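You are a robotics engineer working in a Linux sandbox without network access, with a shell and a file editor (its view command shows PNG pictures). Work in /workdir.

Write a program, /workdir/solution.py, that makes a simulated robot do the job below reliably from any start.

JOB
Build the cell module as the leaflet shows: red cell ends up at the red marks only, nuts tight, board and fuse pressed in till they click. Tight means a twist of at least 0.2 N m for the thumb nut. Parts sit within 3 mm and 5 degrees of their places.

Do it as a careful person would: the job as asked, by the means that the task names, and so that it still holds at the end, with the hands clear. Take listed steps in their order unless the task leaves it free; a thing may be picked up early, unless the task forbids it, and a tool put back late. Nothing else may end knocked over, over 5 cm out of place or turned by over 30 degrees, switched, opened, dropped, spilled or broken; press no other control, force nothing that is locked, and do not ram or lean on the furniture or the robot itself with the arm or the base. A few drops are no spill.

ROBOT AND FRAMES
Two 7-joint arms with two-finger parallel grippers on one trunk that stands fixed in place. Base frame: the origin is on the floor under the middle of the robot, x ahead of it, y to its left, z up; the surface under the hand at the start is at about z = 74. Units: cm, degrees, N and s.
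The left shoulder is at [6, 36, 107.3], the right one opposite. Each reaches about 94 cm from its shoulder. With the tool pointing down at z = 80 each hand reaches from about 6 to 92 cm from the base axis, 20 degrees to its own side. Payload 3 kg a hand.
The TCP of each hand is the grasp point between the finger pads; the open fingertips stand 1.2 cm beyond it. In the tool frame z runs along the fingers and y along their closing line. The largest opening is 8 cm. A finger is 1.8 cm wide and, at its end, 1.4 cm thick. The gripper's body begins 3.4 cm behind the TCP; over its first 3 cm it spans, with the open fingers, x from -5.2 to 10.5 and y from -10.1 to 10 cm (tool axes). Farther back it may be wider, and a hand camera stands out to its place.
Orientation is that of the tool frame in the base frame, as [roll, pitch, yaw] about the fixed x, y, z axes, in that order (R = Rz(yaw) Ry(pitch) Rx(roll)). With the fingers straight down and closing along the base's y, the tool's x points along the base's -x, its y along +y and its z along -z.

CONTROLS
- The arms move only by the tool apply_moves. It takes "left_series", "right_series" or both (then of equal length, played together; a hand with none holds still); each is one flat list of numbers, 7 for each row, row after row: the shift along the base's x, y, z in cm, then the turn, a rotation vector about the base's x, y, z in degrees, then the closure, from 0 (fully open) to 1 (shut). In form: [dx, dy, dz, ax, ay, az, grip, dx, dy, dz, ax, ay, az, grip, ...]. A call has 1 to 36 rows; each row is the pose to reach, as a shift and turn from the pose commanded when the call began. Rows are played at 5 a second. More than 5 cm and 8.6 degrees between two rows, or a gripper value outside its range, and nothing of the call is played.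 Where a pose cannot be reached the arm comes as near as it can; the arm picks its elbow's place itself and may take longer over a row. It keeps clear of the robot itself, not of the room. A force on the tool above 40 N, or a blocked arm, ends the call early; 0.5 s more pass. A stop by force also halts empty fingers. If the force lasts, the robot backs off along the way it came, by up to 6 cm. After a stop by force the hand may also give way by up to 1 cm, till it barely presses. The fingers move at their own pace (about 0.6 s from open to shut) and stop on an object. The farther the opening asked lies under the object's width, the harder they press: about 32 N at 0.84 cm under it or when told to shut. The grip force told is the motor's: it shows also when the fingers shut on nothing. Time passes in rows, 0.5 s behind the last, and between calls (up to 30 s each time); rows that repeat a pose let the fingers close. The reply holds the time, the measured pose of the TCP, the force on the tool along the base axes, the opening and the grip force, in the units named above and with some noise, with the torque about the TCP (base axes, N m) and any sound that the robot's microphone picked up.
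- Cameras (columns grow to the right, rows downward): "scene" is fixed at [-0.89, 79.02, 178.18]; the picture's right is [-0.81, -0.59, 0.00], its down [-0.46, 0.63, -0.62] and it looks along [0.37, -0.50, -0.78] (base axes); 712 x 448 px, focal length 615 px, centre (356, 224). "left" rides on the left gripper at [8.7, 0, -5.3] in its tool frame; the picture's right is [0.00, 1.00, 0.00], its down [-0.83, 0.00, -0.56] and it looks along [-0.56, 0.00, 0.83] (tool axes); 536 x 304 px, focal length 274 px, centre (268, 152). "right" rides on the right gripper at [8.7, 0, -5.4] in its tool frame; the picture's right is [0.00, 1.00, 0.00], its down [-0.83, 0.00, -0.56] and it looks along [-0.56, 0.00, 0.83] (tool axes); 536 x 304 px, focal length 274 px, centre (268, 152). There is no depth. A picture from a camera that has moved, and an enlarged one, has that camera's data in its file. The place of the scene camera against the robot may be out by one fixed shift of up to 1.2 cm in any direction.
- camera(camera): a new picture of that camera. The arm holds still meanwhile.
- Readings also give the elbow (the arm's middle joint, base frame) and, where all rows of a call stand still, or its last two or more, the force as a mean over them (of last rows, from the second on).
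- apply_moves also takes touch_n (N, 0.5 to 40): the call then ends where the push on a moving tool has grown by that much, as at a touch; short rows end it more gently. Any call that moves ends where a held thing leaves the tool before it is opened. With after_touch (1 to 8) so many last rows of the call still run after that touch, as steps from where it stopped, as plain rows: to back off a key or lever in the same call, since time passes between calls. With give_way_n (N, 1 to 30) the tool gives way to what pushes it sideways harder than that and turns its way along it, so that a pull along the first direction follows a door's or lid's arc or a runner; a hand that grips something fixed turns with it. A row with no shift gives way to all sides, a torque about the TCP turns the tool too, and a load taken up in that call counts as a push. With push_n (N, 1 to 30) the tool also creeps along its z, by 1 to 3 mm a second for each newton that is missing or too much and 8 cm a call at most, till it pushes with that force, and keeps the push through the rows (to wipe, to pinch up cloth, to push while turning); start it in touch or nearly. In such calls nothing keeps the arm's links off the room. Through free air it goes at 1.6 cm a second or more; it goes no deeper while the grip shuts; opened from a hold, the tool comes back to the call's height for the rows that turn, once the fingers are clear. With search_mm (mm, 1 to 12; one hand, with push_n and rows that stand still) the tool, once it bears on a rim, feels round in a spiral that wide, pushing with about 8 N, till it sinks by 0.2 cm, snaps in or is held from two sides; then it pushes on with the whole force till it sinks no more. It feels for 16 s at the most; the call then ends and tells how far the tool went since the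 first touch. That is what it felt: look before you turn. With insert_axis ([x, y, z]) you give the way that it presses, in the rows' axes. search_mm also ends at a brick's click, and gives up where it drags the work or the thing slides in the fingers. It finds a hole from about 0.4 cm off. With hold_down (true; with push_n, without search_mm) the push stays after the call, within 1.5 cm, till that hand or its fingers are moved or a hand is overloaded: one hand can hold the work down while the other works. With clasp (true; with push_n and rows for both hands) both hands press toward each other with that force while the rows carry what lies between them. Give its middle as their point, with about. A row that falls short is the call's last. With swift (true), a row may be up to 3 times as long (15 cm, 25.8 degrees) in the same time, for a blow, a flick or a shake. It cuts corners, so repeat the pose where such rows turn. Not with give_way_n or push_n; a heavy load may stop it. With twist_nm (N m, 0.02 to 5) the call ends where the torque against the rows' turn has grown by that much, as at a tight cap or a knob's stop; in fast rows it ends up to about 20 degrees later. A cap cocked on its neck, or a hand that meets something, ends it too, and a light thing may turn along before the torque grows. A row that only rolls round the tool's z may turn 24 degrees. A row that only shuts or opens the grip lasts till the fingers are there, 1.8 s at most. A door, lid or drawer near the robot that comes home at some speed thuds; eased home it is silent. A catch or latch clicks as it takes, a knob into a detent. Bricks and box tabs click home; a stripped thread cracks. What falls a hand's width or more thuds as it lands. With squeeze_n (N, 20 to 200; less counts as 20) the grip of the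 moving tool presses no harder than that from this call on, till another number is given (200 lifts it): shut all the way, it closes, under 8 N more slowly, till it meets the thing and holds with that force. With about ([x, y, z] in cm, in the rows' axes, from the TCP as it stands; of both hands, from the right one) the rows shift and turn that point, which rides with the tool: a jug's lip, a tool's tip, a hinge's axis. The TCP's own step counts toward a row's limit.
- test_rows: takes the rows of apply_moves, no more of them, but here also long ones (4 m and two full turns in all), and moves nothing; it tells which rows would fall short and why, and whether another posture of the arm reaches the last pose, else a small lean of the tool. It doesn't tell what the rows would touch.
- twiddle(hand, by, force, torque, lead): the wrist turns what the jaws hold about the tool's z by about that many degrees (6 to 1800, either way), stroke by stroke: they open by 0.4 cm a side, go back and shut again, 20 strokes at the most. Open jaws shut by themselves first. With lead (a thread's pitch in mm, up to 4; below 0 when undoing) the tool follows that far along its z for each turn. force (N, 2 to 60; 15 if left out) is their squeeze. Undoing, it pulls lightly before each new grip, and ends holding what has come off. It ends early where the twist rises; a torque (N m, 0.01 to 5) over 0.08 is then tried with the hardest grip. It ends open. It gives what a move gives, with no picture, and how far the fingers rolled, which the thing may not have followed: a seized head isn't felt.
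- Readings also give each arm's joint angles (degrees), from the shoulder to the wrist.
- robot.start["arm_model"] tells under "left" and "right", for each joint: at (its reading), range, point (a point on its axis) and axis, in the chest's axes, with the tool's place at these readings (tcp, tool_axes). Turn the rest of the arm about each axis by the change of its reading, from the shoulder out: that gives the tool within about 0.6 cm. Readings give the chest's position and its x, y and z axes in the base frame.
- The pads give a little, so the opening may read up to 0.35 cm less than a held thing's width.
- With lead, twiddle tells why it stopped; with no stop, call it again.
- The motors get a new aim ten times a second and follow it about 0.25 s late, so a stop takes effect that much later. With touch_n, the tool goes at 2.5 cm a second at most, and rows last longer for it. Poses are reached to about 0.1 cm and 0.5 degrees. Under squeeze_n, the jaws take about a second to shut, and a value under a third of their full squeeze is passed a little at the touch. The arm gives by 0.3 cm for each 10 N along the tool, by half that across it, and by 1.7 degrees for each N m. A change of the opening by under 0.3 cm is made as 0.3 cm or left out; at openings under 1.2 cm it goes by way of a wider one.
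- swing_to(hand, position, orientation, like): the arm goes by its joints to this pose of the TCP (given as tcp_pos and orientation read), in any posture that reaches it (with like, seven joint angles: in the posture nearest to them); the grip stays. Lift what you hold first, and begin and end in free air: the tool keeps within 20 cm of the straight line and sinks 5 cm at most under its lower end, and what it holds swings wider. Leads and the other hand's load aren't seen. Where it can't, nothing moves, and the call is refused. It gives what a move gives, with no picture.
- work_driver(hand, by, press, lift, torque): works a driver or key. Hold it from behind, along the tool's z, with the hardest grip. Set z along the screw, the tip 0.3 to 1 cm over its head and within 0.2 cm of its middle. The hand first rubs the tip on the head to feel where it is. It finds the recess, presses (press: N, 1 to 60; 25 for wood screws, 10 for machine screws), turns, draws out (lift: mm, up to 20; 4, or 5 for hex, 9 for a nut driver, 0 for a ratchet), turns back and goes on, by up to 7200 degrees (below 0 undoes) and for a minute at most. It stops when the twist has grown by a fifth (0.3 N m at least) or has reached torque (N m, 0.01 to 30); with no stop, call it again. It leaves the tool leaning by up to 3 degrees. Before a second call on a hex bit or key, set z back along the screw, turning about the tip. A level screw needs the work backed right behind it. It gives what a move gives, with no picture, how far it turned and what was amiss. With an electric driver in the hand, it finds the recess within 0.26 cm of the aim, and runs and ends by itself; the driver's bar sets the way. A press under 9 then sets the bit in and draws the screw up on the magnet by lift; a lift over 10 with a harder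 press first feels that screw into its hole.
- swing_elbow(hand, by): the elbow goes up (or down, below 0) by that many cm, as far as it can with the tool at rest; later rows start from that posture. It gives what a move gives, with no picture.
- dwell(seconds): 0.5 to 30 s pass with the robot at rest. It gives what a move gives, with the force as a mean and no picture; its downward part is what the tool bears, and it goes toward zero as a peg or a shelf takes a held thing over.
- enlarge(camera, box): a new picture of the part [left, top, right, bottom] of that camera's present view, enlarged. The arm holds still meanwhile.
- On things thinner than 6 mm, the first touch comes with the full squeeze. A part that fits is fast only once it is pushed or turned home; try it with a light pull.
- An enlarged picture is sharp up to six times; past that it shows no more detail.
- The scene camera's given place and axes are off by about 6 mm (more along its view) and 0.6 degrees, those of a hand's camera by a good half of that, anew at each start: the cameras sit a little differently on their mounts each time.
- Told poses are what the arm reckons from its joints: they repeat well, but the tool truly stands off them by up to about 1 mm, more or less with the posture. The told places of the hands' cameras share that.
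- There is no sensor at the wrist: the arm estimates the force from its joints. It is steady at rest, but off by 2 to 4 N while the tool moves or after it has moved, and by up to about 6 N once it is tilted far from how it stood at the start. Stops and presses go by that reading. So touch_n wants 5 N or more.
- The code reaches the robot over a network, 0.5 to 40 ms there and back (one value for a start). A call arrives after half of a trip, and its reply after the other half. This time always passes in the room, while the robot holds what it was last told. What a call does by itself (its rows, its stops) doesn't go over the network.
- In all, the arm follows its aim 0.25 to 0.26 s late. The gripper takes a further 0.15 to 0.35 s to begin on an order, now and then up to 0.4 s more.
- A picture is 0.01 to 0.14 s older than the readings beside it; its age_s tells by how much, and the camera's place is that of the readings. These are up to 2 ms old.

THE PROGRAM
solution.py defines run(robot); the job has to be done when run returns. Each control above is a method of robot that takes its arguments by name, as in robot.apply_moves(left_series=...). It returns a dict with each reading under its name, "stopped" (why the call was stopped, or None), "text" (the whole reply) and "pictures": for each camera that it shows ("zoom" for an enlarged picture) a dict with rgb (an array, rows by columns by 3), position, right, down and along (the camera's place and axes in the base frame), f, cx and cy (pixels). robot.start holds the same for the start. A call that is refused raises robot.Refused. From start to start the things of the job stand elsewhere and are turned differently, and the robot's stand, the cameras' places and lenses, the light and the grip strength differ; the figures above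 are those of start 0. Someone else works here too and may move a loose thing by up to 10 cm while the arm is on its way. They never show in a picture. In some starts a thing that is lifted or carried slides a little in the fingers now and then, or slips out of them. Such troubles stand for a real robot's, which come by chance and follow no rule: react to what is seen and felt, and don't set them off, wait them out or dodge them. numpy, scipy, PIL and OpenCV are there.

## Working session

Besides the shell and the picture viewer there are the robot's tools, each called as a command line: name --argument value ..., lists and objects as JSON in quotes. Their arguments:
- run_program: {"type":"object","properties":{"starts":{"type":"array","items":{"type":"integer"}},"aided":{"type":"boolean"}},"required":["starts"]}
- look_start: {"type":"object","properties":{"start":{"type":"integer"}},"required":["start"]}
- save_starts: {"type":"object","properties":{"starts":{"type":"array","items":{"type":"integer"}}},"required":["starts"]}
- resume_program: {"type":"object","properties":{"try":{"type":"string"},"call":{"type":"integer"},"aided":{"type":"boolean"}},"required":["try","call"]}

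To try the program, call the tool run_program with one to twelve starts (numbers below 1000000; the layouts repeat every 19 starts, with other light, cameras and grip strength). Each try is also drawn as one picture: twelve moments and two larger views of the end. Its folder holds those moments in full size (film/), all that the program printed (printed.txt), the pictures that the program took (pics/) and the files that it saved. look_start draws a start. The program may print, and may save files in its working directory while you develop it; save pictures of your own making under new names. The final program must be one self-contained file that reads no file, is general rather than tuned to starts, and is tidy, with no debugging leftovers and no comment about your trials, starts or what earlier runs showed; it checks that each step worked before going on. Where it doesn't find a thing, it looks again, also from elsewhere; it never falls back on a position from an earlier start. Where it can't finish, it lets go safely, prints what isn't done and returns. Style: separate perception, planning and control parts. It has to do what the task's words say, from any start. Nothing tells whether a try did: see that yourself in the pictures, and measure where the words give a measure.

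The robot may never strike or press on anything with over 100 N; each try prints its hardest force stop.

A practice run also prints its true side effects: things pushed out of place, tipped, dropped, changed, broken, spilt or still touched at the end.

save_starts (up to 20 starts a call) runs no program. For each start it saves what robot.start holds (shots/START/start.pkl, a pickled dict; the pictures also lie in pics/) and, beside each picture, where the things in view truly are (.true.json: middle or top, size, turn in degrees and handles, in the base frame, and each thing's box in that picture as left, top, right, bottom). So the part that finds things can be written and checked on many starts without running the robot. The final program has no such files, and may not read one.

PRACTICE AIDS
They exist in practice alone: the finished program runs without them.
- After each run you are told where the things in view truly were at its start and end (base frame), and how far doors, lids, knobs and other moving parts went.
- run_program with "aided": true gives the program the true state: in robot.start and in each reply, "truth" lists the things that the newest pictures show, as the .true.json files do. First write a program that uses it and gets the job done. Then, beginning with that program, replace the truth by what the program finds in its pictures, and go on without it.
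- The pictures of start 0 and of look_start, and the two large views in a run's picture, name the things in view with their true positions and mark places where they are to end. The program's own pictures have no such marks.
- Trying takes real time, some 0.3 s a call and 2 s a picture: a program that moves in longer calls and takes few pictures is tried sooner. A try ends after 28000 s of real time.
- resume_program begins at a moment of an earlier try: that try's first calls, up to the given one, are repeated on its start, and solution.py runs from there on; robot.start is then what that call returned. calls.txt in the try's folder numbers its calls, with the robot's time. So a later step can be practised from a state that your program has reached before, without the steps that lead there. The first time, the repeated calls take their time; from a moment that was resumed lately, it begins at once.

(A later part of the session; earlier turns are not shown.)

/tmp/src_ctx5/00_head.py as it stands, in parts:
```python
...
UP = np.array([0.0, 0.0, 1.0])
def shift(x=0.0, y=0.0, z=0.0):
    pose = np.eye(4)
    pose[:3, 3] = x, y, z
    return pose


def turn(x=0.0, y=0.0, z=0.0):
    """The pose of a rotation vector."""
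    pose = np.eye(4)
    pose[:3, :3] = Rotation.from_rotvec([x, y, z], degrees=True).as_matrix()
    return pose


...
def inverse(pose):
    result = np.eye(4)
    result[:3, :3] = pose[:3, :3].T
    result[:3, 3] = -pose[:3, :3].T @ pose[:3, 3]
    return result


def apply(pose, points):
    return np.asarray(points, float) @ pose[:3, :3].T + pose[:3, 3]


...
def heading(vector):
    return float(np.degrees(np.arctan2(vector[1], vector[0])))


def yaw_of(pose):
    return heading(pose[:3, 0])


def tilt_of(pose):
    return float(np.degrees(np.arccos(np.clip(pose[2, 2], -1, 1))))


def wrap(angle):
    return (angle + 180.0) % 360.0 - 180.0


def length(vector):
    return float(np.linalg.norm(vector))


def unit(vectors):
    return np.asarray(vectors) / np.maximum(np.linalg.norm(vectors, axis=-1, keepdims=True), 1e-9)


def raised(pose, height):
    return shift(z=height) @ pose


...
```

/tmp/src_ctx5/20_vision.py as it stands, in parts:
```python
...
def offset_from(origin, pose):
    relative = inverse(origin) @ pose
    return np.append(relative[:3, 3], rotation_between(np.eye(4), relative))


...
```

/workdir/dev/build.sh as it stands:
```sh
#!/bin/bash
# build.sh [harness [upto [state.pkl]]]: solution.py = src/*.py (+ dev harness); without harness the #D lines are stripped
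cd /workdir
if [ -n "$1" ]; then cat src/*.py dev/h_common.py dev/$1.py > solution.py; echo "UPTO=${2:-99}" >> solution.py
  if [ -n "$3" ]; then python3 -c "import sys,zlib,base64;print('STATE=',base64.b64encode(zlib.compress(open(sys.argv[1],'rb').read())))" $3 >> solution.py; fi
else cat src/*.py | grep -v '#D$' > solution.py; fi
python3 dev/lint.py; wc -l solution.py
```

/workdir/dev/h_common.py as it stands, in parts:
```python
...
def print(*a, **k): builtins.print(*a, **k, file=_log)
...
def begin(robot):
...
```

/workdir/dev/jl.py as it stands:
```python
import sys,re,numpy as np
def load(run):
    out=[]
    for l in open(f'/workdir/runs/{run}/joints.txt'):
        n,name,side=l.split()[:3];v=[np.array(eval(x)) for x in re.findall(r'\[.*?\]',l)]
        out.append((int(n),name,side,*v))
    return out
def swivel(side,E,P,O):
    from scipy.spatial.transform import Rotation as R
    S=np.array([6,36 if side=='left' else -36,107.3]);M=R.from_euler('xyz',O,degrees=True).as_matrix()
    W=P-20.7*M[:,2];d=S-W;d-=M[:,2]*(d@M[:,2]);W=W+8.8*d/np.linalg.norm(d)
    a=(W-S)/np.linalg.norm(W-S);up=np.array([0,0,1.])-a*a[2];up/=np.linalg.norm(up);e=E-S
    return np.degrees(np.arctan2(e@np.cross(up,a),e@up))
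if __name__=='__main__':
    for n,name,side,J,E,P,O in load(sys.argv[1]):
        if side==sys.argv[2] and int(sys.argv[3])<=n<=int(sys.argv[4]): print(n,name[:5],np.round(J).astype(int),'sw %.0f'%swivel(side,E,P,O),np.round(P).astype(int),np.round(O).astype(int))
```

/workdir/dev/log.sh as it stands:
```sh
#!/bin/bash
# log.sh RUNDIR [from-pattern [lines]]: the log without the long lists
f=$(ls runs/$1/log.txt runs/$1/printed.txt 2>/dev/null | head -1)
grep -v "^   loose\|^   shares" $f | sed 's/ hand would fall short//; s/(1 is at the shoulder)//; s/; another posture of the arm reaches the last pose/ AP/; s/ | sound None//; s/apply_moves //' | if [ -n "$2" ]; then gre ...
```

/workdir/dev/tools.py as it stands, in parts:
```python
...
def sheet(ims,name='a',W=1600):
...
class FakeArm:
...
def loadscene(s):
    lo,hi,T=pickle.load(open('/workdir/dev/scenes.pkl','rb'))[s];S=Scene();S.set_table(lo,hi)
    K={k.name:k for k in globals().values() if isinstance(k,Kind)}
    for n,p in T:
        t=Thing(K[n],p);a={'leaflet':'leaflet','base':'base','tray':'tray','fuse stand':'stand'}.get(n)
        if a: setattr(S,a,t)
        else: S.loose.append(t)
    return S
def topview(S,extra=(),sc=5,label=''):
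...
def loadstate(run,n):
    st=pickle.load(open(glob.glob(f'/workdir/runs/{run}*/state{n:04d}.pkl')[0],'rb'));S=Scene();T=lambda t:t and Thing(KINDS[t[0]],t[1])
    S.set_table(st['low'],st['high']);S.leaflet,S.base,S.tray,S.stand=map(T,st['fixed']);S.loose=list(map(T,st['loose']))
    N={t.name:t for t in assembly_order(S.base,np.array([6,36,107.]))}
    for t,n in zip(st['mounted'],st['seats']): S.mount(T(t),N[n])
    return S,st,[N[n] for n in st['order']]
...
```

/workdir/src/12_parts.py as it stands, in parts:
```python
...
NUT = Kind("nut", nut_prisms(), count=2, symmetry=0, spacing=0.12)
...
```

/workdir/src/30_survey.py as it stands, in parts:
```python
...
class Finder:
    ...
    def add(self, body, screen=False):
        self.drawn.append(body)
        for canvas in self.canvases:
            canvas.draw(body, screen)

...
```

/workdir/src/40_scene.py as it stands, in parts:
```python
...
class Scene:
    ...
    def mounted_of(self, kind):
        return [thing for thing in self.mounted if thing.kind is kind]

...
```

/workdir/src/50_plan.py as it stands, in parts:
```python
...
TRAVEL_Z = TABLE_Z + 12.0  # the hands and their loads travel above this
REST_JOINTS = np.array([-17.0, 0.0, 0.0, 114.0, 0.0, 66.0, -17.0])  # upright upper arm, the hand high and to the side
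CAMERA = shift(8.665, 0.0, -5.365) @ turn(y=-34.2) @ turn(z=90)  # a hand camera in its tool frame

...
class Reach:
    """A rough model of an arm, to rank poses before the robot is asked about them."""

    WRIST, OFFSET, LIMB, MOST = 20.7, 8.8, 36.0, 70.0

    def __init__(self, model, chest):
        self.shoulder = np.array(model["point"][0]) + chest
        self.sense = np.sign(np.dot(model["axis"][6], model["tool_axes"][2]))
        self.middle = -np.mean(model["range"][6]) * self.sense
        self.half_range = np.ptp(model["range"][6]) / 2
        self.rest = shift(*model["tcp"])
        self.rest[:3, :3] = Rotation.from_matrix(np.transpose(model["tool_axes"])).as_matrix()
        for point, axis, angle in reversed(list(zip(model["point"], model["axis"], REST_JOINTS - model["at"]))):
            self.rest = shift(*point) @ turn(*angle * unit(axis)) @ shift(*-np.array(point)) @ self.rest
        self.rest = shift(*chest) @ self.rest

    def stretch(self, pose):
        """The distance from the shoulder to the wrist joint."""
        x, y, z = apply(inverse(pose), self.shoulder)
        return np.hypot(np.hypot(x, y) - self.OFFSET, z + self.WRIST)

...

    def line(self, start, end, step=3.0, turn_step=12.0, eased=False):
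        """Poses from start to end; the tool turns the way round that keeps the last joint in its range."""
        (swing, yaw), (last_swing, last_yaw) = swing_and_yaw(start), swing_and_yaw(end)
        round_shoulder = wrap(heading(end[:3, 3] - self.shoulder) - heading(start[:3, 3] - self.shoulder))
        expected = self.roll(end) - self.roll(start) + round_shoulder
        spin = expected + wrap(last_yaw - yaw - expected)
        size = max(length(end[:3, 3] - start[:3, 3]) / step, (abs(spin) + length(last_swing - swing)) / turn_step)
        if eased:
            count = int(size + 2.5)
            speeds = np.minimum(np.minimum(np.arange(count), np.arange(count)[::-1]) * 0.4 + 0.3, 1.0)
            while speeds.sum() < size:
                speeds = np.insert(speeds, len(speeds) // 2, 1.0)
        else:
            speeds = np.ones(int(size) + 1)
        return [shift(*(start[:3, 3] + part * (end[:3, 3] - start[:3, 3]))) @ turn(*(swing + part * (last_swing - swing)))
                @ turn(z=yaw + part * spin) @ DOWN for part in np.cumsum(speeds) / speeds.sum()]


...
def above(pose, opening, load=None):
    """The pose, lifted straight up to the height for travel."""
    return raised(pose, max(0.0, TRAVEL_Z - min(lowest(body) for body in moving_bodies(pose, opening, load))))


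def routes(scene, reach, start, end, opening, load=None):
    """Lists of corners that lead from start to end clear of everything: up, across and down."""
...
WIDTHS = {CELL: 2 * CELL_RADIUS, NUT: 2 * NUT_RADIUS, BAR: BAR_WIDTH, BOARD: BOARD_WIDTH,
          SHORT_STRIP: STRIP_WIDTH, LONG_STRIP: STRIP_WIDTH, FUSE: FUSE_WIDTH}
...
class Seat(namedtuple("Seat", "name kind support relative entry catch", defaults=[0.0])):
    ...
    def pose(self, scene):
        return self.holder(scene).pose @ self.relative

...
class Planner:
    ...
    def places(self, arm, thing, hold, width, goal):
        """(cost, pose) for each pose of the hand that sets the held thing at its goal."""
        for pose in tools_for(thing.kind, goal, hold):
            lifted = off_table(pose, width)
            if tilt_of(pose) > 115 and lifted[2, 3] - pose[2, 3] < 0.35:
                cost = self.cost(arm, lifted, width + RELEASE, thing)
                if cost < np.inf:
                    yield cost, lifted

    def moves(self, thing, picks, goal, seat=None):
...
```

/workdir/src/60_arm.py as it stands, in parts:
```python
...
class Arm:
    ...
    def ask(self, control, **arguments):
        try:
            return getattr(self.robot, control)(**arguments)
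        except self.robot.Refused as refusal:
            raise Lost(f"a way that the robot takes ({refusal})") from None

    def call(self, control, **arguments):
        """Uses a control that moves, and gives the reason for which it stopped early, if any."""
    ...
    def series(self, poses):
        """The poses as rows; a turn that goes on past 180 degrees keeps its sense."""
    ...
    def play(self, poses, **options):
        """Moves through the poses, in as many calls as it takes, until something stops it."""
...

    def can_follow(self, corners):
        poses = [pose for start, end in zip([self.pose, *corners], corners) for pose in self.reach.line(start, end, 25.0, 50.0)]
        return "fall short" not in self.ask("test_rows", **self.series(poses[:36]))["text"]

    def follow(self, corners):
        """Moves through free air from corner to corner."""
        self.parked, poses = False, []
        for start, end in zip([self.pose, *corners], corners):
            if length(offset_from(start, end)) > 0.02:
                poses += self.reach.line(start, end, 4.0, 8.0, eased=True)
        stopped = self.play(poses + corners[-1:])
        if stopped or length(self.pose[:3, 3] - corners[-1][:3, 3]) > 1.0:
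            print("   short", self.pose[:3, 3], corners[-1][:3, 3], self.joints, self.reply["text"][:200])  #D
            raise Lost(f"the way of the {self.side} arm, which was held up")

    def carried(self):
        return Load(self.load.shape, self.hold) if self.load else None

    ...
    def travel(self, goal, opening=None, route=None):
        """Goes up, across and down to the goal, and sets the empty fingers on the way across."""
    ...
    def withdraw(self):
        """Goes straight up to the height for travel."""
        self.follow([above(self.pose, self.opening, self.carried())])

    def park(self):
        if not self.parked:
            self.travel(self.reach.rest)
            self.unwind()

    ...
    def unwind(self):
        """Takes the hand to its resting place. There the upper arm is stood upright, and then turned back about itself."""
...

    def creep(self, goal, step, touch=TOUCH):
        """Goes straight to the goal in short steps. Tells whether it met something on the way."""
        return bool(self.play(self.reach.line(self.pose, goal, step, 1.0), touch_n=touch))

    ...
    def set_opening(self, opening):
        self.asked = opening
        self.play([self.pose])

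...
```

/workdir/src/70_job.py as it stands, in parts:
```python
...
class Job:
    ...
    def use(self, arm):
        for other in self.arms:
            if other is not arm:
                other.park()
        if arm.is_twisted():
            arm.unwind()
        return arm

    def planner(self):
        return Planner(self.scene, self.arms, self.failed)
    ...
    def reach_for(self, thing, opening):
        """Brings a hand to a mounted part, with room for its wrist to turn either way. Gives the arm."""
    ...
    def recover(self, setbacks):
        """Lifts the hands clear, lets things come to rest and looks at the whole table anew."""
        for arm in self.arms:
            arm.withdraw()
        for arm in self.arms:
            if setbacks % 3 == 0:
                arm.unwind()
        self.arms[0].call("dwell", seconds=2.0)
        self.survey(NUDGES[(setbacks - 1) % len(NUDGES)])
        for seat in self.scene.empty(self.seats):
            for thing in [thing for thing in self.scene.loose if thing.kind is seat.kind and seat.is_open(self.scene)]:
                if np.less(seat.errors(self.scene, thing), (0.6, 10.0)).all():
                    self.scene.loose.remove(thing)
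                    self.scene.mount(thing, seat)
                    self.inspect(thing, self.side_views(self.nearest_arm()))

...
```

```bash
cd /workdir; cat > dev/h3.py <<'E'
def run(robot):
    robot,job,done=begin(robot);a=job.arms[1];print=builtins.print
    M=robot.start['arm_model']['right']
    def fk(q):
        T=shift(*M['tcp']);T[:3,:3]=Rotation.from_matrix(np.transpose(M['tool_axes'])).as_matrix()
        for p,ax,an in reversed(list(zip(M['point'],M['axis'],np.array(q)-M['at']))): T=shift(*p)@turn(*an*unit(ax))@shift(*-np.array(p))@T
        return shift(0,0,107.3)@T
    def go(q):
        T=fk(q)
        try:
            a.call('swing_to',hand='right',position=T[:3,3].tolist(),orientation=Rotation.from_matrix(T[:3,:3]).as_euler('xyz',degrees=True).tolist(),like=[float(x) for x in q])
            print(q,'->',a.joints,a.pose[:3,3],a.reply['time_s'],a.reply['text'].split('time_s')[0][:200].strip())
        except Lost as e: print(q,e)
    a.play(a.reach.line(a.pose,a.reach.rest,4.,8.,eased=True));print(a.joints)
    R=[-17,0,0,114,0,66,-17]
    go(R);go(R);go(R)
    go([-17,12,0,102,0,66,-17]);go(R)
    go([-130,12,113,102,0,66,-17]);go([-150,12,133,114,0,66,-17]);go([-17,12,0,102,0,66,-17])
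E
dev/build.sh h3 99 runs/036_start12/state0091.pkl
```

```text
2251 solution.py
```

resume_program --try "036_start12" --call 91 --aided true

```text
start 12: the program ran to its end; ended at 137 s after 9 calls; force stops 0; side effects: pack cell10 is still touched; picture: runs/038_start12/film.png
truly, at the start (base frame, cm): battery base middle [64.8, -13.6, 79.4], turned -95.0 degrees; battery cell middle [63.3, 14.4, 77.9], turned 87.0 degrees; battery cell middle [53.1, 10.8, 77.9], turned 134.0 degrees; battery cell middle [68.1, 10.1, 77.9], turned -179.0 degrees; battery cell middle [58.3, 14.6, 77.9], turned -132.0 degrees; battery cell middle [52.7, 26.7, 77.5], turned -144.0 degrees; battery cell middle [62.9, 6.4, 77.9], turned -38.0 degrees; battery cell middle [57.9, 6.6, 77.9], turned 9.0 degrees; battery cell middle [73.1, 26.4, 77.5], turned -113.0 degrees; battery cell middle [53.0, 6.8, 77.9], turned 103.0 degrees; battery cell middle [69.8, 0.0, 75.5], turned -150.0 degrees; battery cell middle [58.1, 10.6, 77.9], turned -163.0 degrees; battery cell middle [48.3, 19.5, 77.5], turned -33.0 degrees; battery cell middle [63.5, 18.4, 77.9], turned -69.0 degrees; long contact strip middle [45.2, -42.6, 74.7], turned -81.0 degrees; short contact strip middle [46.3, -24.8, 74.7], turned 134.0 degrees
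truly, at the end (base frame, cm): battery base middle [64.8, -13.6, 79.4], turned -95.0 degrees; battery cell middle [63.3, 14.4, 77.9], turned 87.0 degrees; battery cell middle [53.1, 10.8, 77.9], turned 134.0 degrees; battery cell middle [68.1, 10.1, 77.9], turned -179.0 degrees; battery cell middle [58.3, 14.6, 77.9], turned -132.0 degrees; battery cell middle [52.7, 26.7, 77.5], turned -144.0 degrees; battery cell middle [62.9, 6.4, 77.9], turned -38.0 degrees; battery cell middle [57.9, 6.6, 77.9], turned 9.0 degrees; battery cell middle [73.1, 26.4, 77.5], turned -113.0 degrees; battery cell middle [53.0, 6.8, 77.9], turned 103.0 degrees; battery cell middle [62.3, -54.1, 107.4], turned 106.0 degrees; battery cell middle [58.1, 10.6, 77.9], turned -163.0 degrees; battery cell middle [48.3, 19.5, 77.5], turned -33.0 degrees; battery cell middle [63.5, 18.4, 77.9], turned -69.0 degrees; long contact strip middle [45.2, -42.6, 74.7], turned -81.0 degrees; short contact strip middle [46.3, -24.8, 74.7], turned 134.0 degrees
[-102.7, 18.4, 92.5, 113.1, -19.6, 69.1, -3.2]
[-17, 0, 0, 114, 0, 66, -17] -> [-41.1, 0.2, 24.1, 113.7, 0.0, 66.3, -17.2] [ 59.1  -52.25 110.12] 130.7 
[-17, 0, 0, 114, 0, 66, -17] -> [-41.1, 0.2, 24.1, 113.7, 0.0, 66.3, -17.2] [ 59.1  -52.24 110.1 ] 132.1 
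[-17, 0, 0, 114, 0, 66, -17] -> [-41.1, 0.2, 24.1, 113.7, 0.0, 66.3, -17.2] [ 59.1  -52.23 110.1 ] 133.5 
[-17, 12, 0, 102, 0, 66, -17] -> [-17.7, 11.9, 0.7, 102.1, 0.0, 65.9, -17.2] [ 65.18 -54.09 107.76] 134.9 
[-17, 0, 0, 114, 0, 66, -17] -> [-17.7, -0.1, 0.6, 114.2, 0.2, 65.9, -17.4] [ 59.   -52.24 110.17] 136.1 
[-130, 12, 113, 102, 0, 66, -17] a way that the robot takes (it found no way there; nothing moved)
[-150, 12, 133, 114, 0, 66, -17] a way that the robot takes (it found no way there; nothing moved)
[-17, 12, 0, 102, 0, 66, -17] -> [-17.5, 11.9, 0.5, 102.1, 0.1, 65.9, -17.3] [ 65.17 -54.06 107.74] 137.1
```

```bash
cd /workdir; python3 - <<'E'
import sys;sys.path.insert(0,'/workdir/dev');from ed import *
cut('50','        self.rest = shift(*model["tcp"])','    def stretch(','''        self.model, self.chest = model, chest

    def tool_at(self, joints):
        """The tool pose at these joint angles."""
        model, pose = self.model, shift(*self.model["tcp"])
        pose[:3, :3] = Rotation.from_matrix(np.transpose(model["tool_axes"])).as_matrix()
        for point, axis, angle in reversed(list(zip(model["point"], model["axis"], joints - model["at"]))):
            pose = shift(*point) @ turn(*angle * unit(axis)) @ shift(*np.negative(point)) @ pose
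        return shift(*self.chest) @ pose

''')
cut('50','REST_JOINTS =','CAMERA =','''RESTING = np.array([-17.0, 6.0, 0.0, 106.0, 0.0, 68.0, -17.0])  # joint angles with the hand high and to the side
UPRIGHT = np.array([-17.0, 0.0, 0.0, 112.0, 0.0, 68.0, -17.0])  # the same with the first and third axes in line
''')
cut('60','    def park(self):','    def creep(','''    def swing(self, joints):
        pose = self.reach.tool_at(joints)
        self.call("swing_to", hand=self.side, position=pose[:3, 3].tolist(), like=joints.tolist(),
                  orientation=Rotation.from_matrix(pose[:3, :3]).as_euler("xyz", degrees=True).tolist())

    def is_twisted(self):
        """Whether the elbow has wandered so far round that the shoulder may run out of range."""
        return abs(self.joints[2]) > (90 if self.load else 60)

    def park(self):
        """Takes the hand up and aside. There a twisted upper arm is stood upright and turned back about itself."""
        goal = self.reach.tool_at(UPRIGHT)
        route = next(routes(self.scene, self.reach, self.pose, goal, self.opening, self.carried()), None)
        self.play(self.rows(route or [raised(self.pose, max(0.0, goal[2, 3] - self.pose[2, 3])), goal]))
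        if abs(self.joints[2]) > 20:
            print("   unwind", self.side, self.joints)  #D
            self.swing(UPRIGHT + np.clip(self.joints[0] - UPRIGHT[0], -145, 145) * np.array([1, 0, -1, 0, 0, 0, 0]))
        self.swing(RESTING)
        self.parked = True

''')
cut('60','    def follow(self','        if stopped or length','''    def rows(self, corners):
        """Poses that lead from here through the corners, slowing down at each."""
        lines = [self.reach.line(start, end, 4.0, 8.0, eased=True) for start, end in zip([self.pose, *corners], corners)
                 if length(offset_from(start, end)) > 0.02]
        return sum(lines, []) + corners[-1:]

    def follow(self, corners):
        """Moves through free air from corner to corner."""
        self.parked = False
        stopped = self.play(self.rows(corners))
''')
cut('70','        for other in self.arms:\n            if other is not arm','        return arm\n\n    def planner','''        """Gets the other arm out of the way, and this one into a good posture."""
        for one in self.arms:
            if not one.parked and (one is not arm or one.is_twisted()):
                one.park()
''')
sub('70','''            if setbacks % 3 == 0:
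                arm.unwind()
''','''            if setbacks % 3 == 0:
                arm.park()
''')
E
W=250 dev/log.sh 036_start17 "== 12 " 22; python3 dev/jl.py 036_start17 left 330 400 | tail -22
```

```text
== 12  cell 1 of the short row call 344 real 322
  strange 0.0  [65]  look cell 2 share 0.91 [ 0.02 -0.08 -0.01] [61.48 14.3  74.93] 89
  gripped left 7.16 [0 0 0] (2, 7.0, 90, 0, -8, 0, 0.6, 2.3666666666666667) [ 0.04 -0.    0.04]
  [66]  hold 0.33 [ 0.   -0.   -0.07] [-0.03 -0.05  0.01]
  [67]  hold 0.39 [ 0.26  0.03 -0.25] [ 1.25 33.85 -1.14]
Looking again for a way that the robot takes (row 1 steps farther than a row can; nothing moved).
== recover 1 call 367
   unwind left [137.6, 38.5, -73.3, 168.8, 2.9, -27.3, -123.3]
   short [34.62  5.21 97.01] [ 34.57   5.21 112.  ] [163.7, 15.3, -88.8, 158.6, 83.7, -23.5, -207.6] time_s: 469.1
left_tcp_pos: [34.62, 5.21, 97.01]
left_orientation: [-178.8, -45.1, -18.1]
left_wrist_force: [0.1, 0.8, -0.4]
left_moment: [0.01, 0.57, -0.33]
left_grip_width: 7.16
left_finger_force: 2
Looking again for the way of the left arm, which was held up.
== recover 2 call 373
   unwind left [163.8, 15.3, -88.9, 158.6, 83.6, -23.5, -207.6]
   short [34.6   5.19 97.11] [ 34.61   5.2  112.  ] [164.3, 15.4, -89.4, 158.5, 84.2, -23.4, -208.2] time_s: 474.8
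left_tcp_pos: [34.6, 5.19, 97.11]
left_orientation: [-178.9, -45.1, -18.1]
left_wrist_force: [0.3, 0.4, -0.4]
left_moment: [0.0, 0.62, -0.3]
355 apply [ 52  40 -29 115  35  33   2] sw -22 [61 14 78] [-180    0 -176]
356 apply [ 50  43 -28 114  36  32   1] sw -22 [61 14 76] [ 180    0 -177]
357 apply [ 50  43 -28 114  36  32   1] sw -22 [61 14 76] [ 180    0 -177]
358 apply [ 51  41 -29 115  34  34   2] sw -22 [61 14 77] [ 180    0 -177]
360 apply [124  33 -79 164 -22 -26 -85] sw -30 [39  7 88] [157 -31  21]
361 apply [139  50 -82 168 -25 -31 -98] sw -49 [35  5 88] [-180  -45  -18]
364 apply [ 131   46  -67  167   -4  -33 -113] sw -45 [35  5 85] [-180  -45  -18]
365 apply [ 128   42  -62  167    5  -33 -122] sw -42 [35  5 85] [-179  -45  -18]
366 apply [ 128   44  -63  167    3  -33 -118] sw -44 [35  5 85] [-179  -45  -18]
368 apply [ 138   38  -73  169    3  -27 -123] sw -39 [35  5 88] [-179  -45  -18]
373 apply [ 164   15  -89  159   84  -24 -208] sw -19 [35  5 97] [-179  -45  -18]
374 apply [ 164   15  -89  159   84  -24 -208] sw -19 [35  5 97] [-179  -45  -18]
379 apply [ 164   15  -89  158   84  -23 -208] sw -19 [35  5 97] [-179  -45  -18]
380 apply [ 164   15  -89  158   84  -23 -208] sw -19 [35  5 97] [-179  -45  -18]
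382 apply [ 164   16  -89  158   84  -23 -208] sw -19 [35  5 97] [-179  -45  -18]
383 apply [ 164   16  -89  158   84  -23 -208] sw -19 [35  5 97] [-179  -45  -18]
388 apply [ 164   17  -89  158   85  -22 -208] sw -20 [35  5 97] [-179  -45  -18]
389 apply [ 164   17  -90  158   85  -22 -208] sw -20 [35  5 97] [-179  -45  -18]
394 apply [ 164   17  -89  158   86  -22 -209] sw -21 [35  5 97] [-179  -45  -18]
395 apply [ 164   17  -89  158   86  -22 -209] sw -20 [35  5 97] [-179  -45  -18]
397 apply [ 164   17  -89  158   86  -22 -209] sw -20 [35  5 97] [-179  -45  -18]
398 apply [ 164   17  -89  158   86  -22 -209] sw -20 [35  5 97] [-179  -45  -18]
```

```bash
cd /workdir; python3 - <<'E'
import sys;sys.path.insert(0,'/workdir/dev');from ed import *
sub('50','    WRIST, OFFSET, LIMB, MOST = 20.7, 8.8, 36.0, 70.0\n','    WRIST, OFFSET, UPPER_ARM, FOREARM, MOST = 20.7, 8.8, 32.7, 39.3, 70.0\n')
cut('50','    def stretch(','    def line(','''    def posture(self, pose):
        """With the elbow at its highest: the distance from the shoulder to the wrist, how far the tool is bent
        down from the forearm, and how far the last joint stands from the middle of its range."""
        aside = unit(apply(inverse(pose), self.shoulder) * [1, 1, 0])
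        line = apply(pose, self.OFFSET * aside - self.WRIST * UP) - self.shoulder
        stretch, along = length(line), unit(line)
        part = (stretch ** 2 + self.UPPER_ARM ** 2 - self.FOREARM ** 2) / (2 * stretch)
        upper_arm = part * along + np.sqrt(max(self.UPPER_ARM ** 2 - part ** 2, 0.0)) * unit(UP - along * along[2])
        plane = np.array([-UP, unit(line * [1, 1, 0])])
        bend = heading(plane @ (line - upper_arm)) - heading(plane @ pose[:3, 2]) - 12.0
        return stretch, bend, wrap(heading(apply(inverse(pose), self.shoulder + upper_arm)) - self.middle)

    def roll(self, pose):
        return self.posture(pose)[2]

    def strain(self, pose):
        """From 0 for an easy pose to infinity for one out of reach."""
        stretch, bend, roll = self.posture(pose)
        if not 22.0 < stretch < self.MOST or bend < -22 or abs(roll) > self.half_range - 12:
            return np.inf
        return (max(stretch - 62.0, 30.0 - stretch, 0.0) / 6) ** 2 + (max(10 - bend, 0.0) / 15) ** 2 + (roll / 150) ** 4

''')
E
cat > /tmp/t.py <<'E'
import sys;sys.path.insert(0,'/workdir/dev')
from tools import *;import jl
A={s:FakeArm(s) for s in('left','right')};R=[]
for r in glob.glob('/workdir/runs/036_start*'):
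    for n,name,side,J,E,P,O in jl.load(os.path.basename(r)):
        T=shift(*P);T[:3,:3]=Rotation.from_euler('xyz',O,degrees=True).as_matrix();re=A[side].reach
        st,b,ro=re.posture(T);R.append([st,b,ro,*J,jl.swivel(side,E,P,O),re.sense*(J[6]+45),int(r.split('start')[1]),n])
R=np.array(R);print(len(R))
ok=abs(R[:,10])<25
print('bend err',np.percentile((R[:,1]-R[:,8])[ok&(abs(R[:,7])<30)],[1,10,50,90,99]),'roll err',np.percentile((R[:,2]-R[:,11])[ok],[1,10,50,90,99]),np.percentile((R[:,2]-R[:,11]),[1,10,50,90,99]))
print('bend',np.percentile(R[:,1],[0,.5,1,5,50]),'swivel',np.percentile(abs(R[:,10]),[50,90,99,100]))
np.set_printoptions(precision=0)
L=R[R[:,1]<0];seen=set()
for x in L:
    k=(x[12],x[13]//15)
    if k not in seen: seen.add(k);print(x)
E
python3 /tmp/t.py
```

```text
4652
bend err [-4.167 -2.205 -0.327  0.077  0.494] roll err [-261.27  -126.618  -19.159  103.819  195.532] [-254.54  -123.644  -19.871   96.765  195.523]
bend [-64.951 -40.849 -16.621   8.887  38.786] swivel [ 7.715 27.483 51.114 89.918]
[ 32. -11.  18. -19.  18.  18. 154.  11. -11. -23.   4. -22.   8. 381.]
[ 38. -12.  37.  -4.  18.   6. 144.   5. -12.  -7.   1. -38.   8. 486.]
[ 40.  -2.  41.  10.  30.  -9. 132. -70.  13. -63.  -2. -18.   8. 811.]
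[ 50. -14. 115.  70.  32. -17. 111. 101.  38.  54. -11. -99.   8. 907.]
[ 65.  -1. -40.  59.  63.   1.  77.  13.  -1. -14.   2.  31.  11. 424.]
[  33.  -16. -179.   12.   12.   11.  135.  115.   -2.   63.    3.  108.    6.  797.]
[  20.   -7.  -46.  124.   81. -100.  167.  107.   66.  -48.   78.   -3.    6.  814.]
[ 26. -27.  19. 124.  33. -79. 164. -22. -26. -85. -30.  40.  17. 360.]
[  23.  -15.  -32.  164.   15.  -89.  158.   84.  -23. -208.  -19.  163.   17.  379.]
[  23.  -14.  -33.  164.   17.  -89.  158.   86.  -22. -209.  -21.  164.   17.  394.]
[  25.  -38.    8.  122.   31.  -52.  166.   29.  -33. -147.  -32.  102.   17.  405.]
[  31.  -11. -106.  -21.   33.   52.  149.   68.   -6.   49.  -19.   94.   10.  416.]
[ 29.  -1. -94.  -7.  22.  38. 154.  61.   9.  38.  -8.  83.  15. 465.]
[  25.   -9. -125.   15.   -5.   -4.  157.   90.   18.   59.    2.  104.   15.  747.]
[ 24. -55. -64.  13.  -0.  -4. 156. 152.  27.  14.  -1.  59.  15. 750.]
[ 44.  -2.  76.  -6.  27.  43. 124. -86.  26. -88. -22. -43.   4. 495.]
[ 44.  -5. -18.  26.  25.  16. 132.  -6.  -5.  -8.  -8.  37.   4. 557.]
[ 34. -40. -84.  -2.  14.  14. 136. 136.  22.  24.  -3.  69.   4. 922.]
[  62.   -4. -119.  -27.   66.   40.   86.   40.   15.   74.  -32.  119.    7.  693.]
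[ 44.  -5.  60. -42.  49.  60. 130. -32.   3. -40. -45.   6.   7. 705.]
[ 44.  -4.  57. -40.  48.  59. 129. -31.   3. -38. -44.   6.   7. 720.]
[ 26. -31. -86.  21.   2.  -3. 154. 112.  34.  32.   1.  76.  18. 344.]
[ 30. -45. -67.  24.  20.  -8. 148. 124.  43.  15.   2.  60.  18. 345.]
[ 37.  -3.   8. -16.  22.  19. 144.  20.  -3. -39.   5.  -6.  18. 427.]
[  42.   -8.  115.   13.   21.  -16.  133.  -41.   -7. -135.    1.  -90.   18.  797.]
```

```bash
cd /workdir; python3 - <<'E'
import sys;sys.path.insert(0,'/workdir/dev');from ed import *
sub('50','self.MOST or bend < -22 or abs','self.MOST or abs')
sub('50','(max(10 - bend, 0.0) / 15) ** 2','(max(10 - bend, 0.0) / 20) ** 2')
sub('50','                    yield cost, lifted\n','                    yield cost + (180 - tilt_of(pose)) / 60, lifted\n')
sub('60','''        self.play(self.rows(route or [raised(self.pose, max(0.0, goal[2, 3] - self.pose[2, 3])), goal]))
''','''        self.follow(route or [raised(self.pose, max(0.0, goal[2, 3] - self.pose[2, 3])), goal])
''')
sub('60','''        """Goes straight up to the height for travel."""
        self.follow([above(self.pose, self.opening, self.carried())])
''','''        """Goes straight up to the height for travel, as far as it can."""
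        self.play(self.rows([above(self.pose, self.opening, self.carried())]))
''')
E
for s in 3 8 18; do W=150 dev/log.sh 036_start$s "== 13 " 4; done; W=200 dev/log.sh 036_start4 "== 12 " 32 | grep -v astray; W=200 dev/log.sh 036_start11 "== 12 " 3;  grep "   loose" runs/036_start11/log.txt | tail -1 | cut -c1-300
```

```text
== 13  blue strip call 418 real 397
  strange 0.0  [74]  look short strip 1 share 0.59 [ 0.04 -0.05  0.01] [ 33.61 -44.43  74.  ] 0
  gripped right 0.0 [0.  0.  1.9] (0, 2.72, 0, 0.0, 0.0, 0.0, 0.0, 0.0) [0.05 0.   5.1 ]
Looking again for the short strip.
== recover 1 call 431
== 13  blue strip call 522 real 485
  strange 0.0  [77]  look short strip 1 share 0.52 [ 0.01  0.08 -0.02] [ 44.95 -35.03  74.01] 0
  gripped right 0.0 [0.  0.  1.9] (0, 2.72, 0, 0.0, 0.0, 0.0, 0.0, 0.0) [ 0.01 -0.04 -0.06]
Looking again for the short strip.
== recover 1 call 535
== 13  blue strip call 454 real 440
  strange 0.0  [76]  look short strip 1 share 0.45 [ 0.04 -0.05 -0.  ] [ 47.56 -42.76  74.  ] 0
Looking again for the short strip.
== recover 1 call 461
== 13  blue strip call 483 real 477
== 12  cell 1 of the short row call 408 real 402
  strange 0.0  [69]  look cell 3 share 0.80 [-0.17  0.18 -0.  ] [54.83 -4.82 75.04] 89
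Looking again for the room round the cell.
== recover 1 call 421
== 12  cell 1 of the short row call 446 real 438
  strange 0.0  [70]  look cell 3 share 0.93 [-0.13 -0.1   0.21] [54.83 -4.79 75.04] 90
   call 460 STOP stopped in row 3 (right hand): touch
Looking again for the room round the cell.
== recover 2 call 460
== 12  cell 1 of the short row call 485 real 491
  strange 0.0  [71]  look cell 3 share 0.91 [-0.08 -0.1   0.23] [57.57  2.16 75.03] 90
  gripped right 6.99 [0 0 0] (2, 7.0, -90, 24, 0, 0, 0, 1.46) [-0.03 -0.03 -0.03]
  [72]  hold 1.00 [ 0.02 -0.    0.05] [ 0.09 -0.02 -0.08]
  strange 0.0  put down False -0.044691301554692586
== 12  cell 1 of the short row call 509 real 526
  strange 0.0  [73]  look cell 3 share 0.75 [ 0.62 -0.36 -0.02] [51.62  8.64 75.02] 90
Looking again for the room round the cell.
== recover 3 call 522
   unwind left [101.6, 38.9, -62.3, 120.3, 6.1, 54.5, -69.7]
   unwind right [-48.5, -36.9, 26.8, 142.6, 17.0, 71.9, -31.9]
== 12  cell 1 of the short row call 545 real 558
  strange 0.0  [74]  look cell 3 share 0.79 [-0.1  -0.12  0.16] [51.57  8.52 75.05] 89
  gripped right 2.03 [0.  0.  2.4] (2, 2.08, 180, -30, 0.0, 0.0, 0.0, 0.0) [-0.01  0.01 -0.07]
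  [75]  hold 0.73 [0.04 0.   0.04] [ 0.   -0.15  0.  ]
  strange 0.0   call 567 STOP stopped in row 8 (right hand): touch
  put down True 0.1065231579713668
== 12  cell 1 of the short row call 569 real 578
  strange 0.0  [76]  look cell 1 share 0.88 [-0.07 -0.01 -0.01] [54.93 -5.01 77.48] 0
  gripped right 2.03 [0.  0.  3.4] (None, 2.08, 90, 0.0, 0.0, 0.0, 0.0, 0.0) [-0.03  0.02 -0.07]
  [77]  place base 1 1.00 [ 0.09 -0.1  -0.    0.   -0.    0.  ]
  [78]  hold 0.97 [-0.   -0.01  0.09] [ 0.08 -0.29 -0.  ]
  [79]  place base 1 0.93 [ 0.01  0.02 -0.01  0.   -0.    0.08]
  seat False -0.03 [-2.2, -1.5, 2.5] [0.03 0.05]
== 12  cell 1 of the short row call 477 real 441
Looking again for a way to take the cell.
== recover 1 call 477
   astray cell [(False, array([65.8,  0.6, 75.1]), 90, 2312, np.float64(0.56)), (False, array([65.8,  0.6, 75.1]), 90, 2314, np.float64(0.57)), (True, array([65.8,  0.6, 75.1]), 90, 2658, np.float64(0
   loose [('clamp bar', 57.0, -37.4, 74.1, 0), ('long strip', 45.5, -22.8, 74.1, 0), ('short strip', 46.5, -42.0, 74.0, 1), ('cell', 65.9, 0.7, 75.1, 90), ('board', 63.0, -34.9, 74.0, 0), ('fuse', 64.9, -51.3, 74.1, 84), ('nut', 49.3, -2.8, 74.0, 0), ('nut', 44.4, 1.8, 74.0, 0)]
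```

```bash
cd /workdir; python3 dev/jl.py 036_start3 right 418 432; grep "   loose" runs/036_start8/log.txt | tail -2 | cut -c1-300; cat dev/show.py; python3 dev/show.py 036_start18 1 76; cp v/a.png v/b.png; python3 - <<'E'
import sys;sys.path.insert(0,'/workdir/dev')
from tools import *
S,st,seats=loadstate('036_start11',477)
a=topview(S,sc=8);b=cv2.imread('/workdir/v/b.png');print(b.shape)
sheet([a,b],W=1600)
E
```

```text
423 apply [-26 -38  -1 172 -11  46 -93] sw 1 [ 32 -50  96] [ 180   -8 -105]
427 apply [ 20 -25 -50 174 -42  30 -64] sw -18 [ 34 -44  87] [-180    0 -106]
428 apply [ 61  -3 -86 174 -27   7 -73] sw -5 [ 34 -44  81] [-180    0 -106]
429 apply [ 61  -3 -86 174 -27   7 -73] sw -5 [ 34 -44  81] [-180    0 -106]
430 apply [ 61  -3 -86 174 -27   7 -73] sw -5 [ 34 -44  81] [-180    0 -106]
431 apply [ 61  -3 -86 174 -27   7 -73] sw -5 [ 34 -44  81] [-180    0 -106]
   loose [('clamp bar', 57.3, -36.4, 74.0, 0), ('long strip', 41.9, -20.0, 74.0, 0), ('short strip', 44.9, -43.5, 74.1, 0), ('board', 64.0, -32.5, 74.0, 0), ('fuse', 75.9, -36.9, 74.4, 89), ('nut', 48.0, 4.7, 73.9, 0), ('nut', 43.0, -0.7, 74.0, 0)]
   loose [('board', 55.0, -30.5, 74.1, 0), ('fuse', 75.9, -36.9, 74.4, 89)]
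exec(open('/workdir/dev/tools.py').read())
K={k.name:k for k in list(globals().values()) if isinstance(k,Kind)}
def loadfit(run,n):
    d=pickle.load(open(glob.glob(f'/workdir/runs/{run}*/fit{int(n):03d}.pkl')[0],'rb'));pics=[]
    for c in d['pics']:
        m=Mount();m.pose=c['mount'];pics.append(Picture(c,m,[Body(finger_shape(round(c['open'],1)),c['tool'])]+[Thing(K[a],b) for a,b in c.get('riders',[])]))
    for p in pics: p.riders=[r for r in p.riders]
    return pics,[Thing(K[n],a) for n,b,a,_ in d['free']],[Thing(K[n],p) for n,p in d['others']],d
if __name__=='__main__':
    os.system("rm -f /workdir/v/a.png")
    ims=[]
    for n in sys.argv[3:]:
        pics,free,oth,d=loadfit(sys.argv[1],n)
        for p in pics: ims.append(draw(p,free,oth,sc=float(sys.argv[2]),crop=False))
    sheet(ims)
(304, 536, 3)
```

View /workdir/v/a.png

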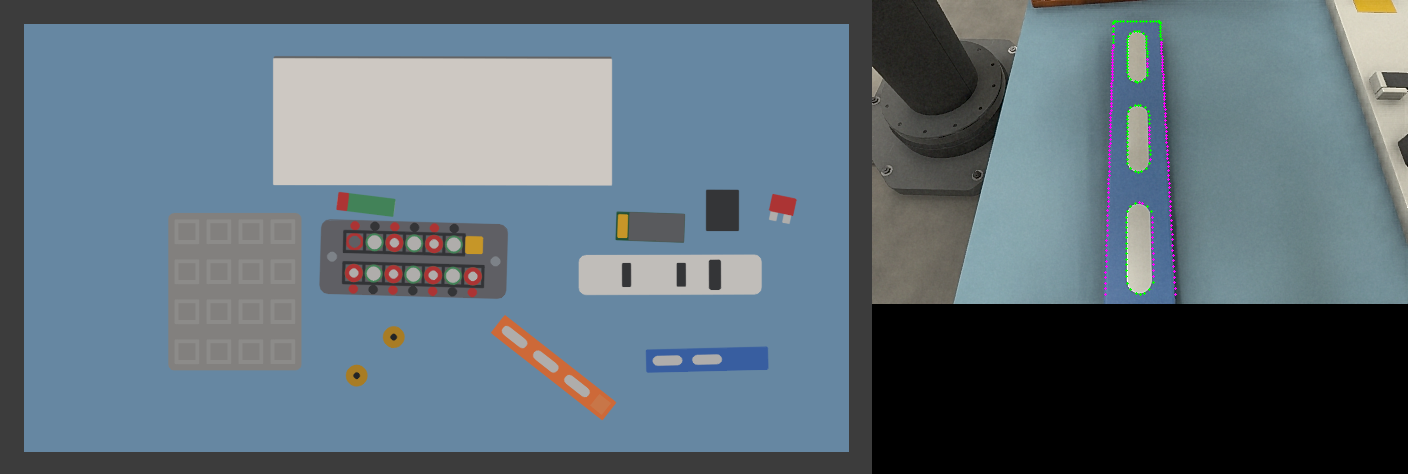

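```bash
cd /workdir; python3 - <<'E'
import sys;sys.path.insert(0,'/workdir/dev');from ed import *
sub('50','''        """With the elbow at its highest: the distance from the shoulder to the wrist, how far the tool is bent
        down from the forearm, and how far the last joint stands from the middle of its range."""''','''        """With the elbow at its highest: the line from the shoulder to the wrist, how far the tool is bent
        down from the forearm, and how far the last joint stands from the middle of its range."""''')
sub('50','return stretch, bend, wrap(','return line, bend, wrap(')
cut('50','        stretch, bend, roll = self.posture(pose)','    def line(','''        line, bend, roll = self.posture(pose)
        nearest, farthest = length(np.maximum(line, [-np.inf, -np.inf, 0.0])), length(line)  # on the way down to it
        if nearest < 22.0 or farthest > self.MOST or abs(roll) > self.half_range - 12:
            return np.inf
        return (max(farthest - 62.0, 29.0 - nearest, 0.0) / 5) ** 2 + (max(10 - bend, 0.0) / 20) ** 2 + (roll / 150) ** 4

''')
cut('60','    def can_follow(','    def rows(','''    def can_follow(self, corners):
        for coarseness in (1.0, 1.5, 2.5, 5.0):
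            poses = [pose for start, end in zip([self.pose, *corners], corners)
                     for pose in self.reach.line(start, end, 5.0 * coarseness, 15.0 * coarseness)]
            if len(poses) <= 36:
                break
        return "fall short" not in self.ask("test_rows", **self.series(poses[:36]))["text"]

''')
E
W=220 dev/log.sh 036_start6 "== 19 " 16; W=220 dev/log.sh 036_start10 "== 15 " 8; W=220 dev/log.sh 036_start8 "== 12 " 8;  W=150 dev/log.sh 036_start7 "fasten" 30 | grep -v "STOP stopped"
```

```text
== 19  fuse call 762 real 925
  strange 0.0  [104]  look fuse 2 share 0.89 [-0.04  0.08 -0.  ] [ 73.06 -29.65  74.75] 90
  gripped right 2.94 [0.  0.  1.6] (2, 2.9, 180, 22, -22, 0, 0.0, 2.7133333333333334) [0.   0.05 0.01]
  [105]  hold 0.18 [ 0.01 -0.01 -0.02] [ 0.   -0.08  0.01]
  [106]  hold 0.18 [ 0.22 -0.06 -0.13] [ 1.31 11.88 -0.7 ]
  put down False -0.05862311361720174
== 19  fuse call 785 real 940
  strange 0.0  [107]  look fuse 3 share 0.65 [0.24 0.25 0.02] [ 59.24 -22.75  74.45] 91
  gripped right 2.8 [0.  0.  1.8] (2, 2.9, 0, 50, 0.0, 0.0, 0.0, 0.0) [ 0.09 -0.03  0.22]
   call 805 test: right: row 2, 3, 4 (row 2: joint 7 at its end ; short by 3.5 cm and 24.0 degrees AP)
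   call 806 test: right: row 2, 3, 4 (row 2: joint 7 at its end ; short by 4.0 cm and 27.0 degrees AP)
   call 807 test: right: row 3, 4, 5 (row 3: joint 7 at its end ; short by 5.8 cm and 28.0 degrees AP)
  place clamp bar 0 0.00 [ 0.  0.  0. -0.  0.  0.]
Looking again for the clamp bar.
== recover 1 call 807
   call 811 test: right: row 4, 5, 6, 7 (row 4: joint 5, 6 at its end ; short by 1.9 cm and 10.0 degrees AP)
   call 812 test: right: row 4, 5, 6, 7 (row 4: joint 5, 6 at its end ; short by 4.3 cm and 23.0 degrees AP)
== 15  clamp bar call 449 real 427
  strange 0.0  [80]  look clamp bar 1 share 0.98 [-0.11  0.03  0.03] [ 51.73 -27.42  73.98] 0
  gripped right 4.75 [0.  0.  1.3] (0, 4.82, 180, 0.0, 0.0, 0.0, 0.0, 0.0) [-0.04  0.01 -0.  ]
   call 462 STOP stopped in row 4 (right hand): the held thing left the tool; the commanded pose is now the measured one
   short [ 51.7  -27.45  85.82] [44.48  0.48 90.36] [-23.0, 10.9, 31.8, 144.0, -12.1, 27.4, -61.7] time_s: 595.7
left_tcp_pos: [42.0, 46.76, 112.01]
left_orientation: [179.6, 0.0, 179.8]
left_wrist_force: [3.2, 0.7, 1.4]
left_moment: [-0.02, 0.27, 0.03]
== 12  cell 6 of the short row call 408 real 384
Looking again for a way to take the cell.
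== recover 1 call 408
   unwind right [-52.9, 12.0, 75.6, 103.6, -2.1, 95.2, 25.2]
== 12  cell 6 of the short row call 436 real 410
  strange 0.0  [68]  look cell 3 share 0.79 [0.07 0.09 0.17] [46.4  21.73 76.39] 90
  gripped left 7.0 [0 0 0] (2, 7.0, -90, 0, 0, 0, -0.6, 1.7) [ 0.05  0.02 -0.04]
  [69]  hold 1.00 [0.04 0.   0.05] [ 0.11  0.1  -0.16]
  strange 0.0  put down False -0.0897807153589838
== 16 fasten first nut call 531 real 578
  [90]  place clamp bar 2 0.82 [ 0.   -0.01 -0.01  0.    0.    0.01]
   screw 540 {'torque': 0.30000000000000004} 540.0 4 [ 58.8  -10.55  84.75] 118.5
   wring 21.7 2.47
   screw 40 {'torque': 0.2, 'force': 60} 40.0 1 [ 58.85 -10.62  84.74] -7.6
   screw 540 {'torque': 0.30000000000000004} 540.0 6 [ 58.8  -10.72  84.76] 118.9
   wring 21.7 2.48
   call 562 twiddle STOP the twist at the wrist rose to the torque asked for
   screw 40 {'torque': 0.2, 'force': 60} 2.0 2 [ 58.73 -10.67  84.88] -37.3
  [91]  place clamp bar 2 0.78 [ 0.24  0.03  0.02 -0.01  0.02 -0.  ]
   call 577 twiddle STOP the twist at the wrist rose to the torque asked for
   screw 540 {'torque': 0.30000000000000004} 205.0 4 [65.54  8.53 84.94] -13.5
   wring 22.4 2.51
   call 585 twiddle STOP the twist at the wrist rose to the torque asked for
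   screw 40 {'torque': 0.2, 'force': 60} 17.0 2 [65.51  8.6  85.03] -62.5
  [92]  place clamp bar 2 0.78 [-0.02  0.02 -0.01 -0.01  0.02 -0.34]
   call 600 twiddle STOP it turns too hard, or the strokes slip, at about 0.28 N m
   screw 540 {'torque': 0.30000000000000004} 260.0 4 [ 58.93 -10.88  85.22] 60.2
   wring 22.5 2.47
   call 608 twiddle STOP the twist at the wrist rose to the torque asked for
   screw 40 {'torque': 0.2, 'force': 60} 8.0 2 [ 58.93 -10.99  85.3 ] -26.1
== 18  board call 610 real 788
  strange 0.0  [93]  look board 1 share 0.68 [-0.15 -0.01  0.02] [ 70.05 -21.98  74.04] 0
  gripped right 3.35 [0.  0.  1.2] (0, 3.4, 180, -22, 0, 0, 0.0, 0.88) [ 0.    0.03 -0.03]
  [94]  hold 0.73 [-0.09 -0.01  0.08] [-0.21 -0.73  0.1 ]
Looking again for the board, which slipped out of the fingers.
== recover 1 call 627
== 18  board call 652 real 817
  strange 0.0  [95]  look board 1 share 0.64 [-0.09 -0.01 -0.01] [ 65.07 -22.91  74.01] 0
  gripped right 3.35 [0.  0.  1.3] (0, 3.4, 180, 0.0, 0.0, 0.0, 0.0, 1.0) [ 0.04  0.02 -0.06]
```

```bash
cd /workdir; grep -h "wring" runs/036_start*/log.txt | awk '{print int($2)}' | sort -n | uniq -c | tr '\n' ' '; cat > dev/h3.py <<'E'
def run(robot):
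    robot,job,done=begin(robot);print=builtins.print
    for nut in job.scene.mounted_of(NUT):
        a=job.reach_for(nut,WIDTHS[NUT]+1.4);mid=a.pose
        for op in (3.9,0.0,3.9,0.0):
            a.follow([mid@turn(z=-30)]);a.set_opening(op);out=[]
            for k in range(-30,30,10):
                a.play([mid@turn(z=k+d) for d in (3.3,6.6,10,10,10)]);out.append(a.reply[a.side+'_moment'][2])
            print(op,a.opening,a.reply[a.side+'_finger_force'],out,a.reply[a.side+'_wrist_force']);a.set_opening(3.9)
        a.follow([mid]);a.withdraw()
E
dev/build.sh h3 99 runs/036_start7/state0610.pkl
```

```text
      3 21       7 22       1 27       6 28       2 29       2 31       2 32       2 35       2 36       1 43       3 44 2254 solution.py
```

resume_program --try "036_start7" --call 610 --aided true

```text
start 7: the program ran to its end; ended at 1288 s after 100 calls; force stops 0; side effects: none; picture: runs/039_start7/film.png
truly, at the start (base frame, cm): battery base middle [62.2, -0.9, 79.4], turned -109.0 degrees; battery cell middle [62.2, 30.6, 77.9], turned 95.0 degrees; battery cell middle [52.6, 25.7, 77.9], turned 142.0 degrees; battery cell middle [67.5, 27.0, 77.9], turned -171.0 degrees; battery cell middle [57.2, 30.2, 77.9], turned -124.0 degrees; battery cell middle [45.4, 23.2, 77.5], turned -165.0 degrees; battery cell middle [62.9, 22.6, 77.9], turned -30.0 degrees; battery cell middle [58.9, 16.1, 77.5], turned -46.0 degrees; battery cell middle [66.8, 35.0, 77.9], turned 64.0 degrees; battery cell middle [52.9, 21.8, 77.9], turned 111.0 degrees; battery cell middle [66.8, 15.3, 77.5], turned 127.0 degrees; battery cell middle [57.5, 26.2, 77.9], turned -155.0 degrees; battery cell middle [45.2, 28.3, 77.5], turned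 112.0 degrees; battery cell middle [61.8, 34.6, 77.9], turned -61.0 degrees; long contact strip middle [45.7, -31.1, 74.7], turned -88.0 degrees; short contact strip middle [52.3, -27.9, 74.7], turned 88.0 degrees
truly, at the end (base frame, cm): battery base middle [62.2, -1.4, 79.4], turned -109.0 degrees; battery cell middle [66.5, 4.9, 78.2], turned 76.0 degrees; battery cell middle [64.0, -2.0, 78.2], turned 125.0 degrees; battery cell middle [61.2, 1.5, 78.2], turned 171.0 degrees; battery cell middle [65.7, 2.6, 78.2], turned -142.0 degrees; battery cell middle [59.6, -3.2, 78.2], turned 175.0 degrees; battery cell middle [60.4, -0.9, 78.2], turned -49.0 degrees; battery cell middle [58.0, -7.9, 78.2], turned -65.0 degrees; battery cell middle [63.3, -4.3, 78.2], turned 30.0 degrees; battery cell middle [58.8, -5.5, 78.2], turned 87.0 degrees; battery cell middle [64.9, 0.3, 78.2], turned 123.0 degrees; battery cell middle [62.0, 3.8, 78.2], turned -173.0 degrees; battery cell middle [62.8, 6.2, 78.2], turned 107.0 degrees; battery cell middle [62.5, -6.7, 78.2], turned -96.0 degrees; long contact strip middle [60.4, -0.8, 81.9], turned -109.0 degrees; short contact strip middle [64.5, -0.9, 81.9], turned 71.0 degrees
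3.9 4.0 0.1 [0.24, 0.13, 0.14, 0.26, 0.28, 0.13] [1.1, -2.9, 0.9]
0.0 2.47 21.8 [0.22, 0.16, 0.2, 0.22, 0.14, 0.25] [-8.3, -5.0, 5.2]
3.9 3.87 0.1 [0.07, 0.22, 0.29, 0.24, 0.12, 0.2] [1.4, -2.3, -0.1]
0.0 2.44 22.0 [0.4, 0.17, 0.19, 0.4, 0.28, 0.32] [0.1, -1.9, 5.3]
3.9 4.0 0.0 [-0.01, -0.03, 0.01, 0.0, 0.07, -0.06] [0.8, -0.1, 0.5]
0.0 2.52 21.9 [0.16, 0.16, 0.08, 0.05, 0.12, -0.01] [2.9, 2.4, 1.4]
3.9 3.93 0.0 [0.0, -0.12, -0.11, 0.02, 0.04, -0.02] [1.2, -0.1, 0.4]
0.0 2.54 22.1 [-0.04, -0.1, 0.05, 0.03, 0.09, 0.06] [3.4, -3.0, 3.7]
```

```bash
cd /workdir; cat > dev/h3.py <<'E'
def run(robot):
    robot,job,done=begin(robot);print=builtins.print
    for nut in job.scene.mounted_of(NUT):
        a=job.reach_for(nut,WIDTHS[NUT]+1.4);mid=a.pose
        for op in (3.9,0.0):
            out=[]
            for T in (0.1,0.15,0.2,0.25,0.3,0.35,0.4,0.5):
                o=[]
                for rep in range(2):
                    a.follow([mid@turn(z=-30)])
                    if op==0: a.set_opening(0.)
                    s=a.play([mid@turn(z=k) for k in range(-27,31,3)],twist_nm=T)
                    o.append(round(yaw_of(inverse(mid)@a.pose)+30) if s else '-')
                    if op==0: a.set_opening(3.9)
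                out.append((T,*o))
            print(op,out)
        a.follow([mid]);a.withdraw()
E
dev/build.sh h3 99 runs/036_start7/state0610.pkl
```

```text
2261 solution.py
```

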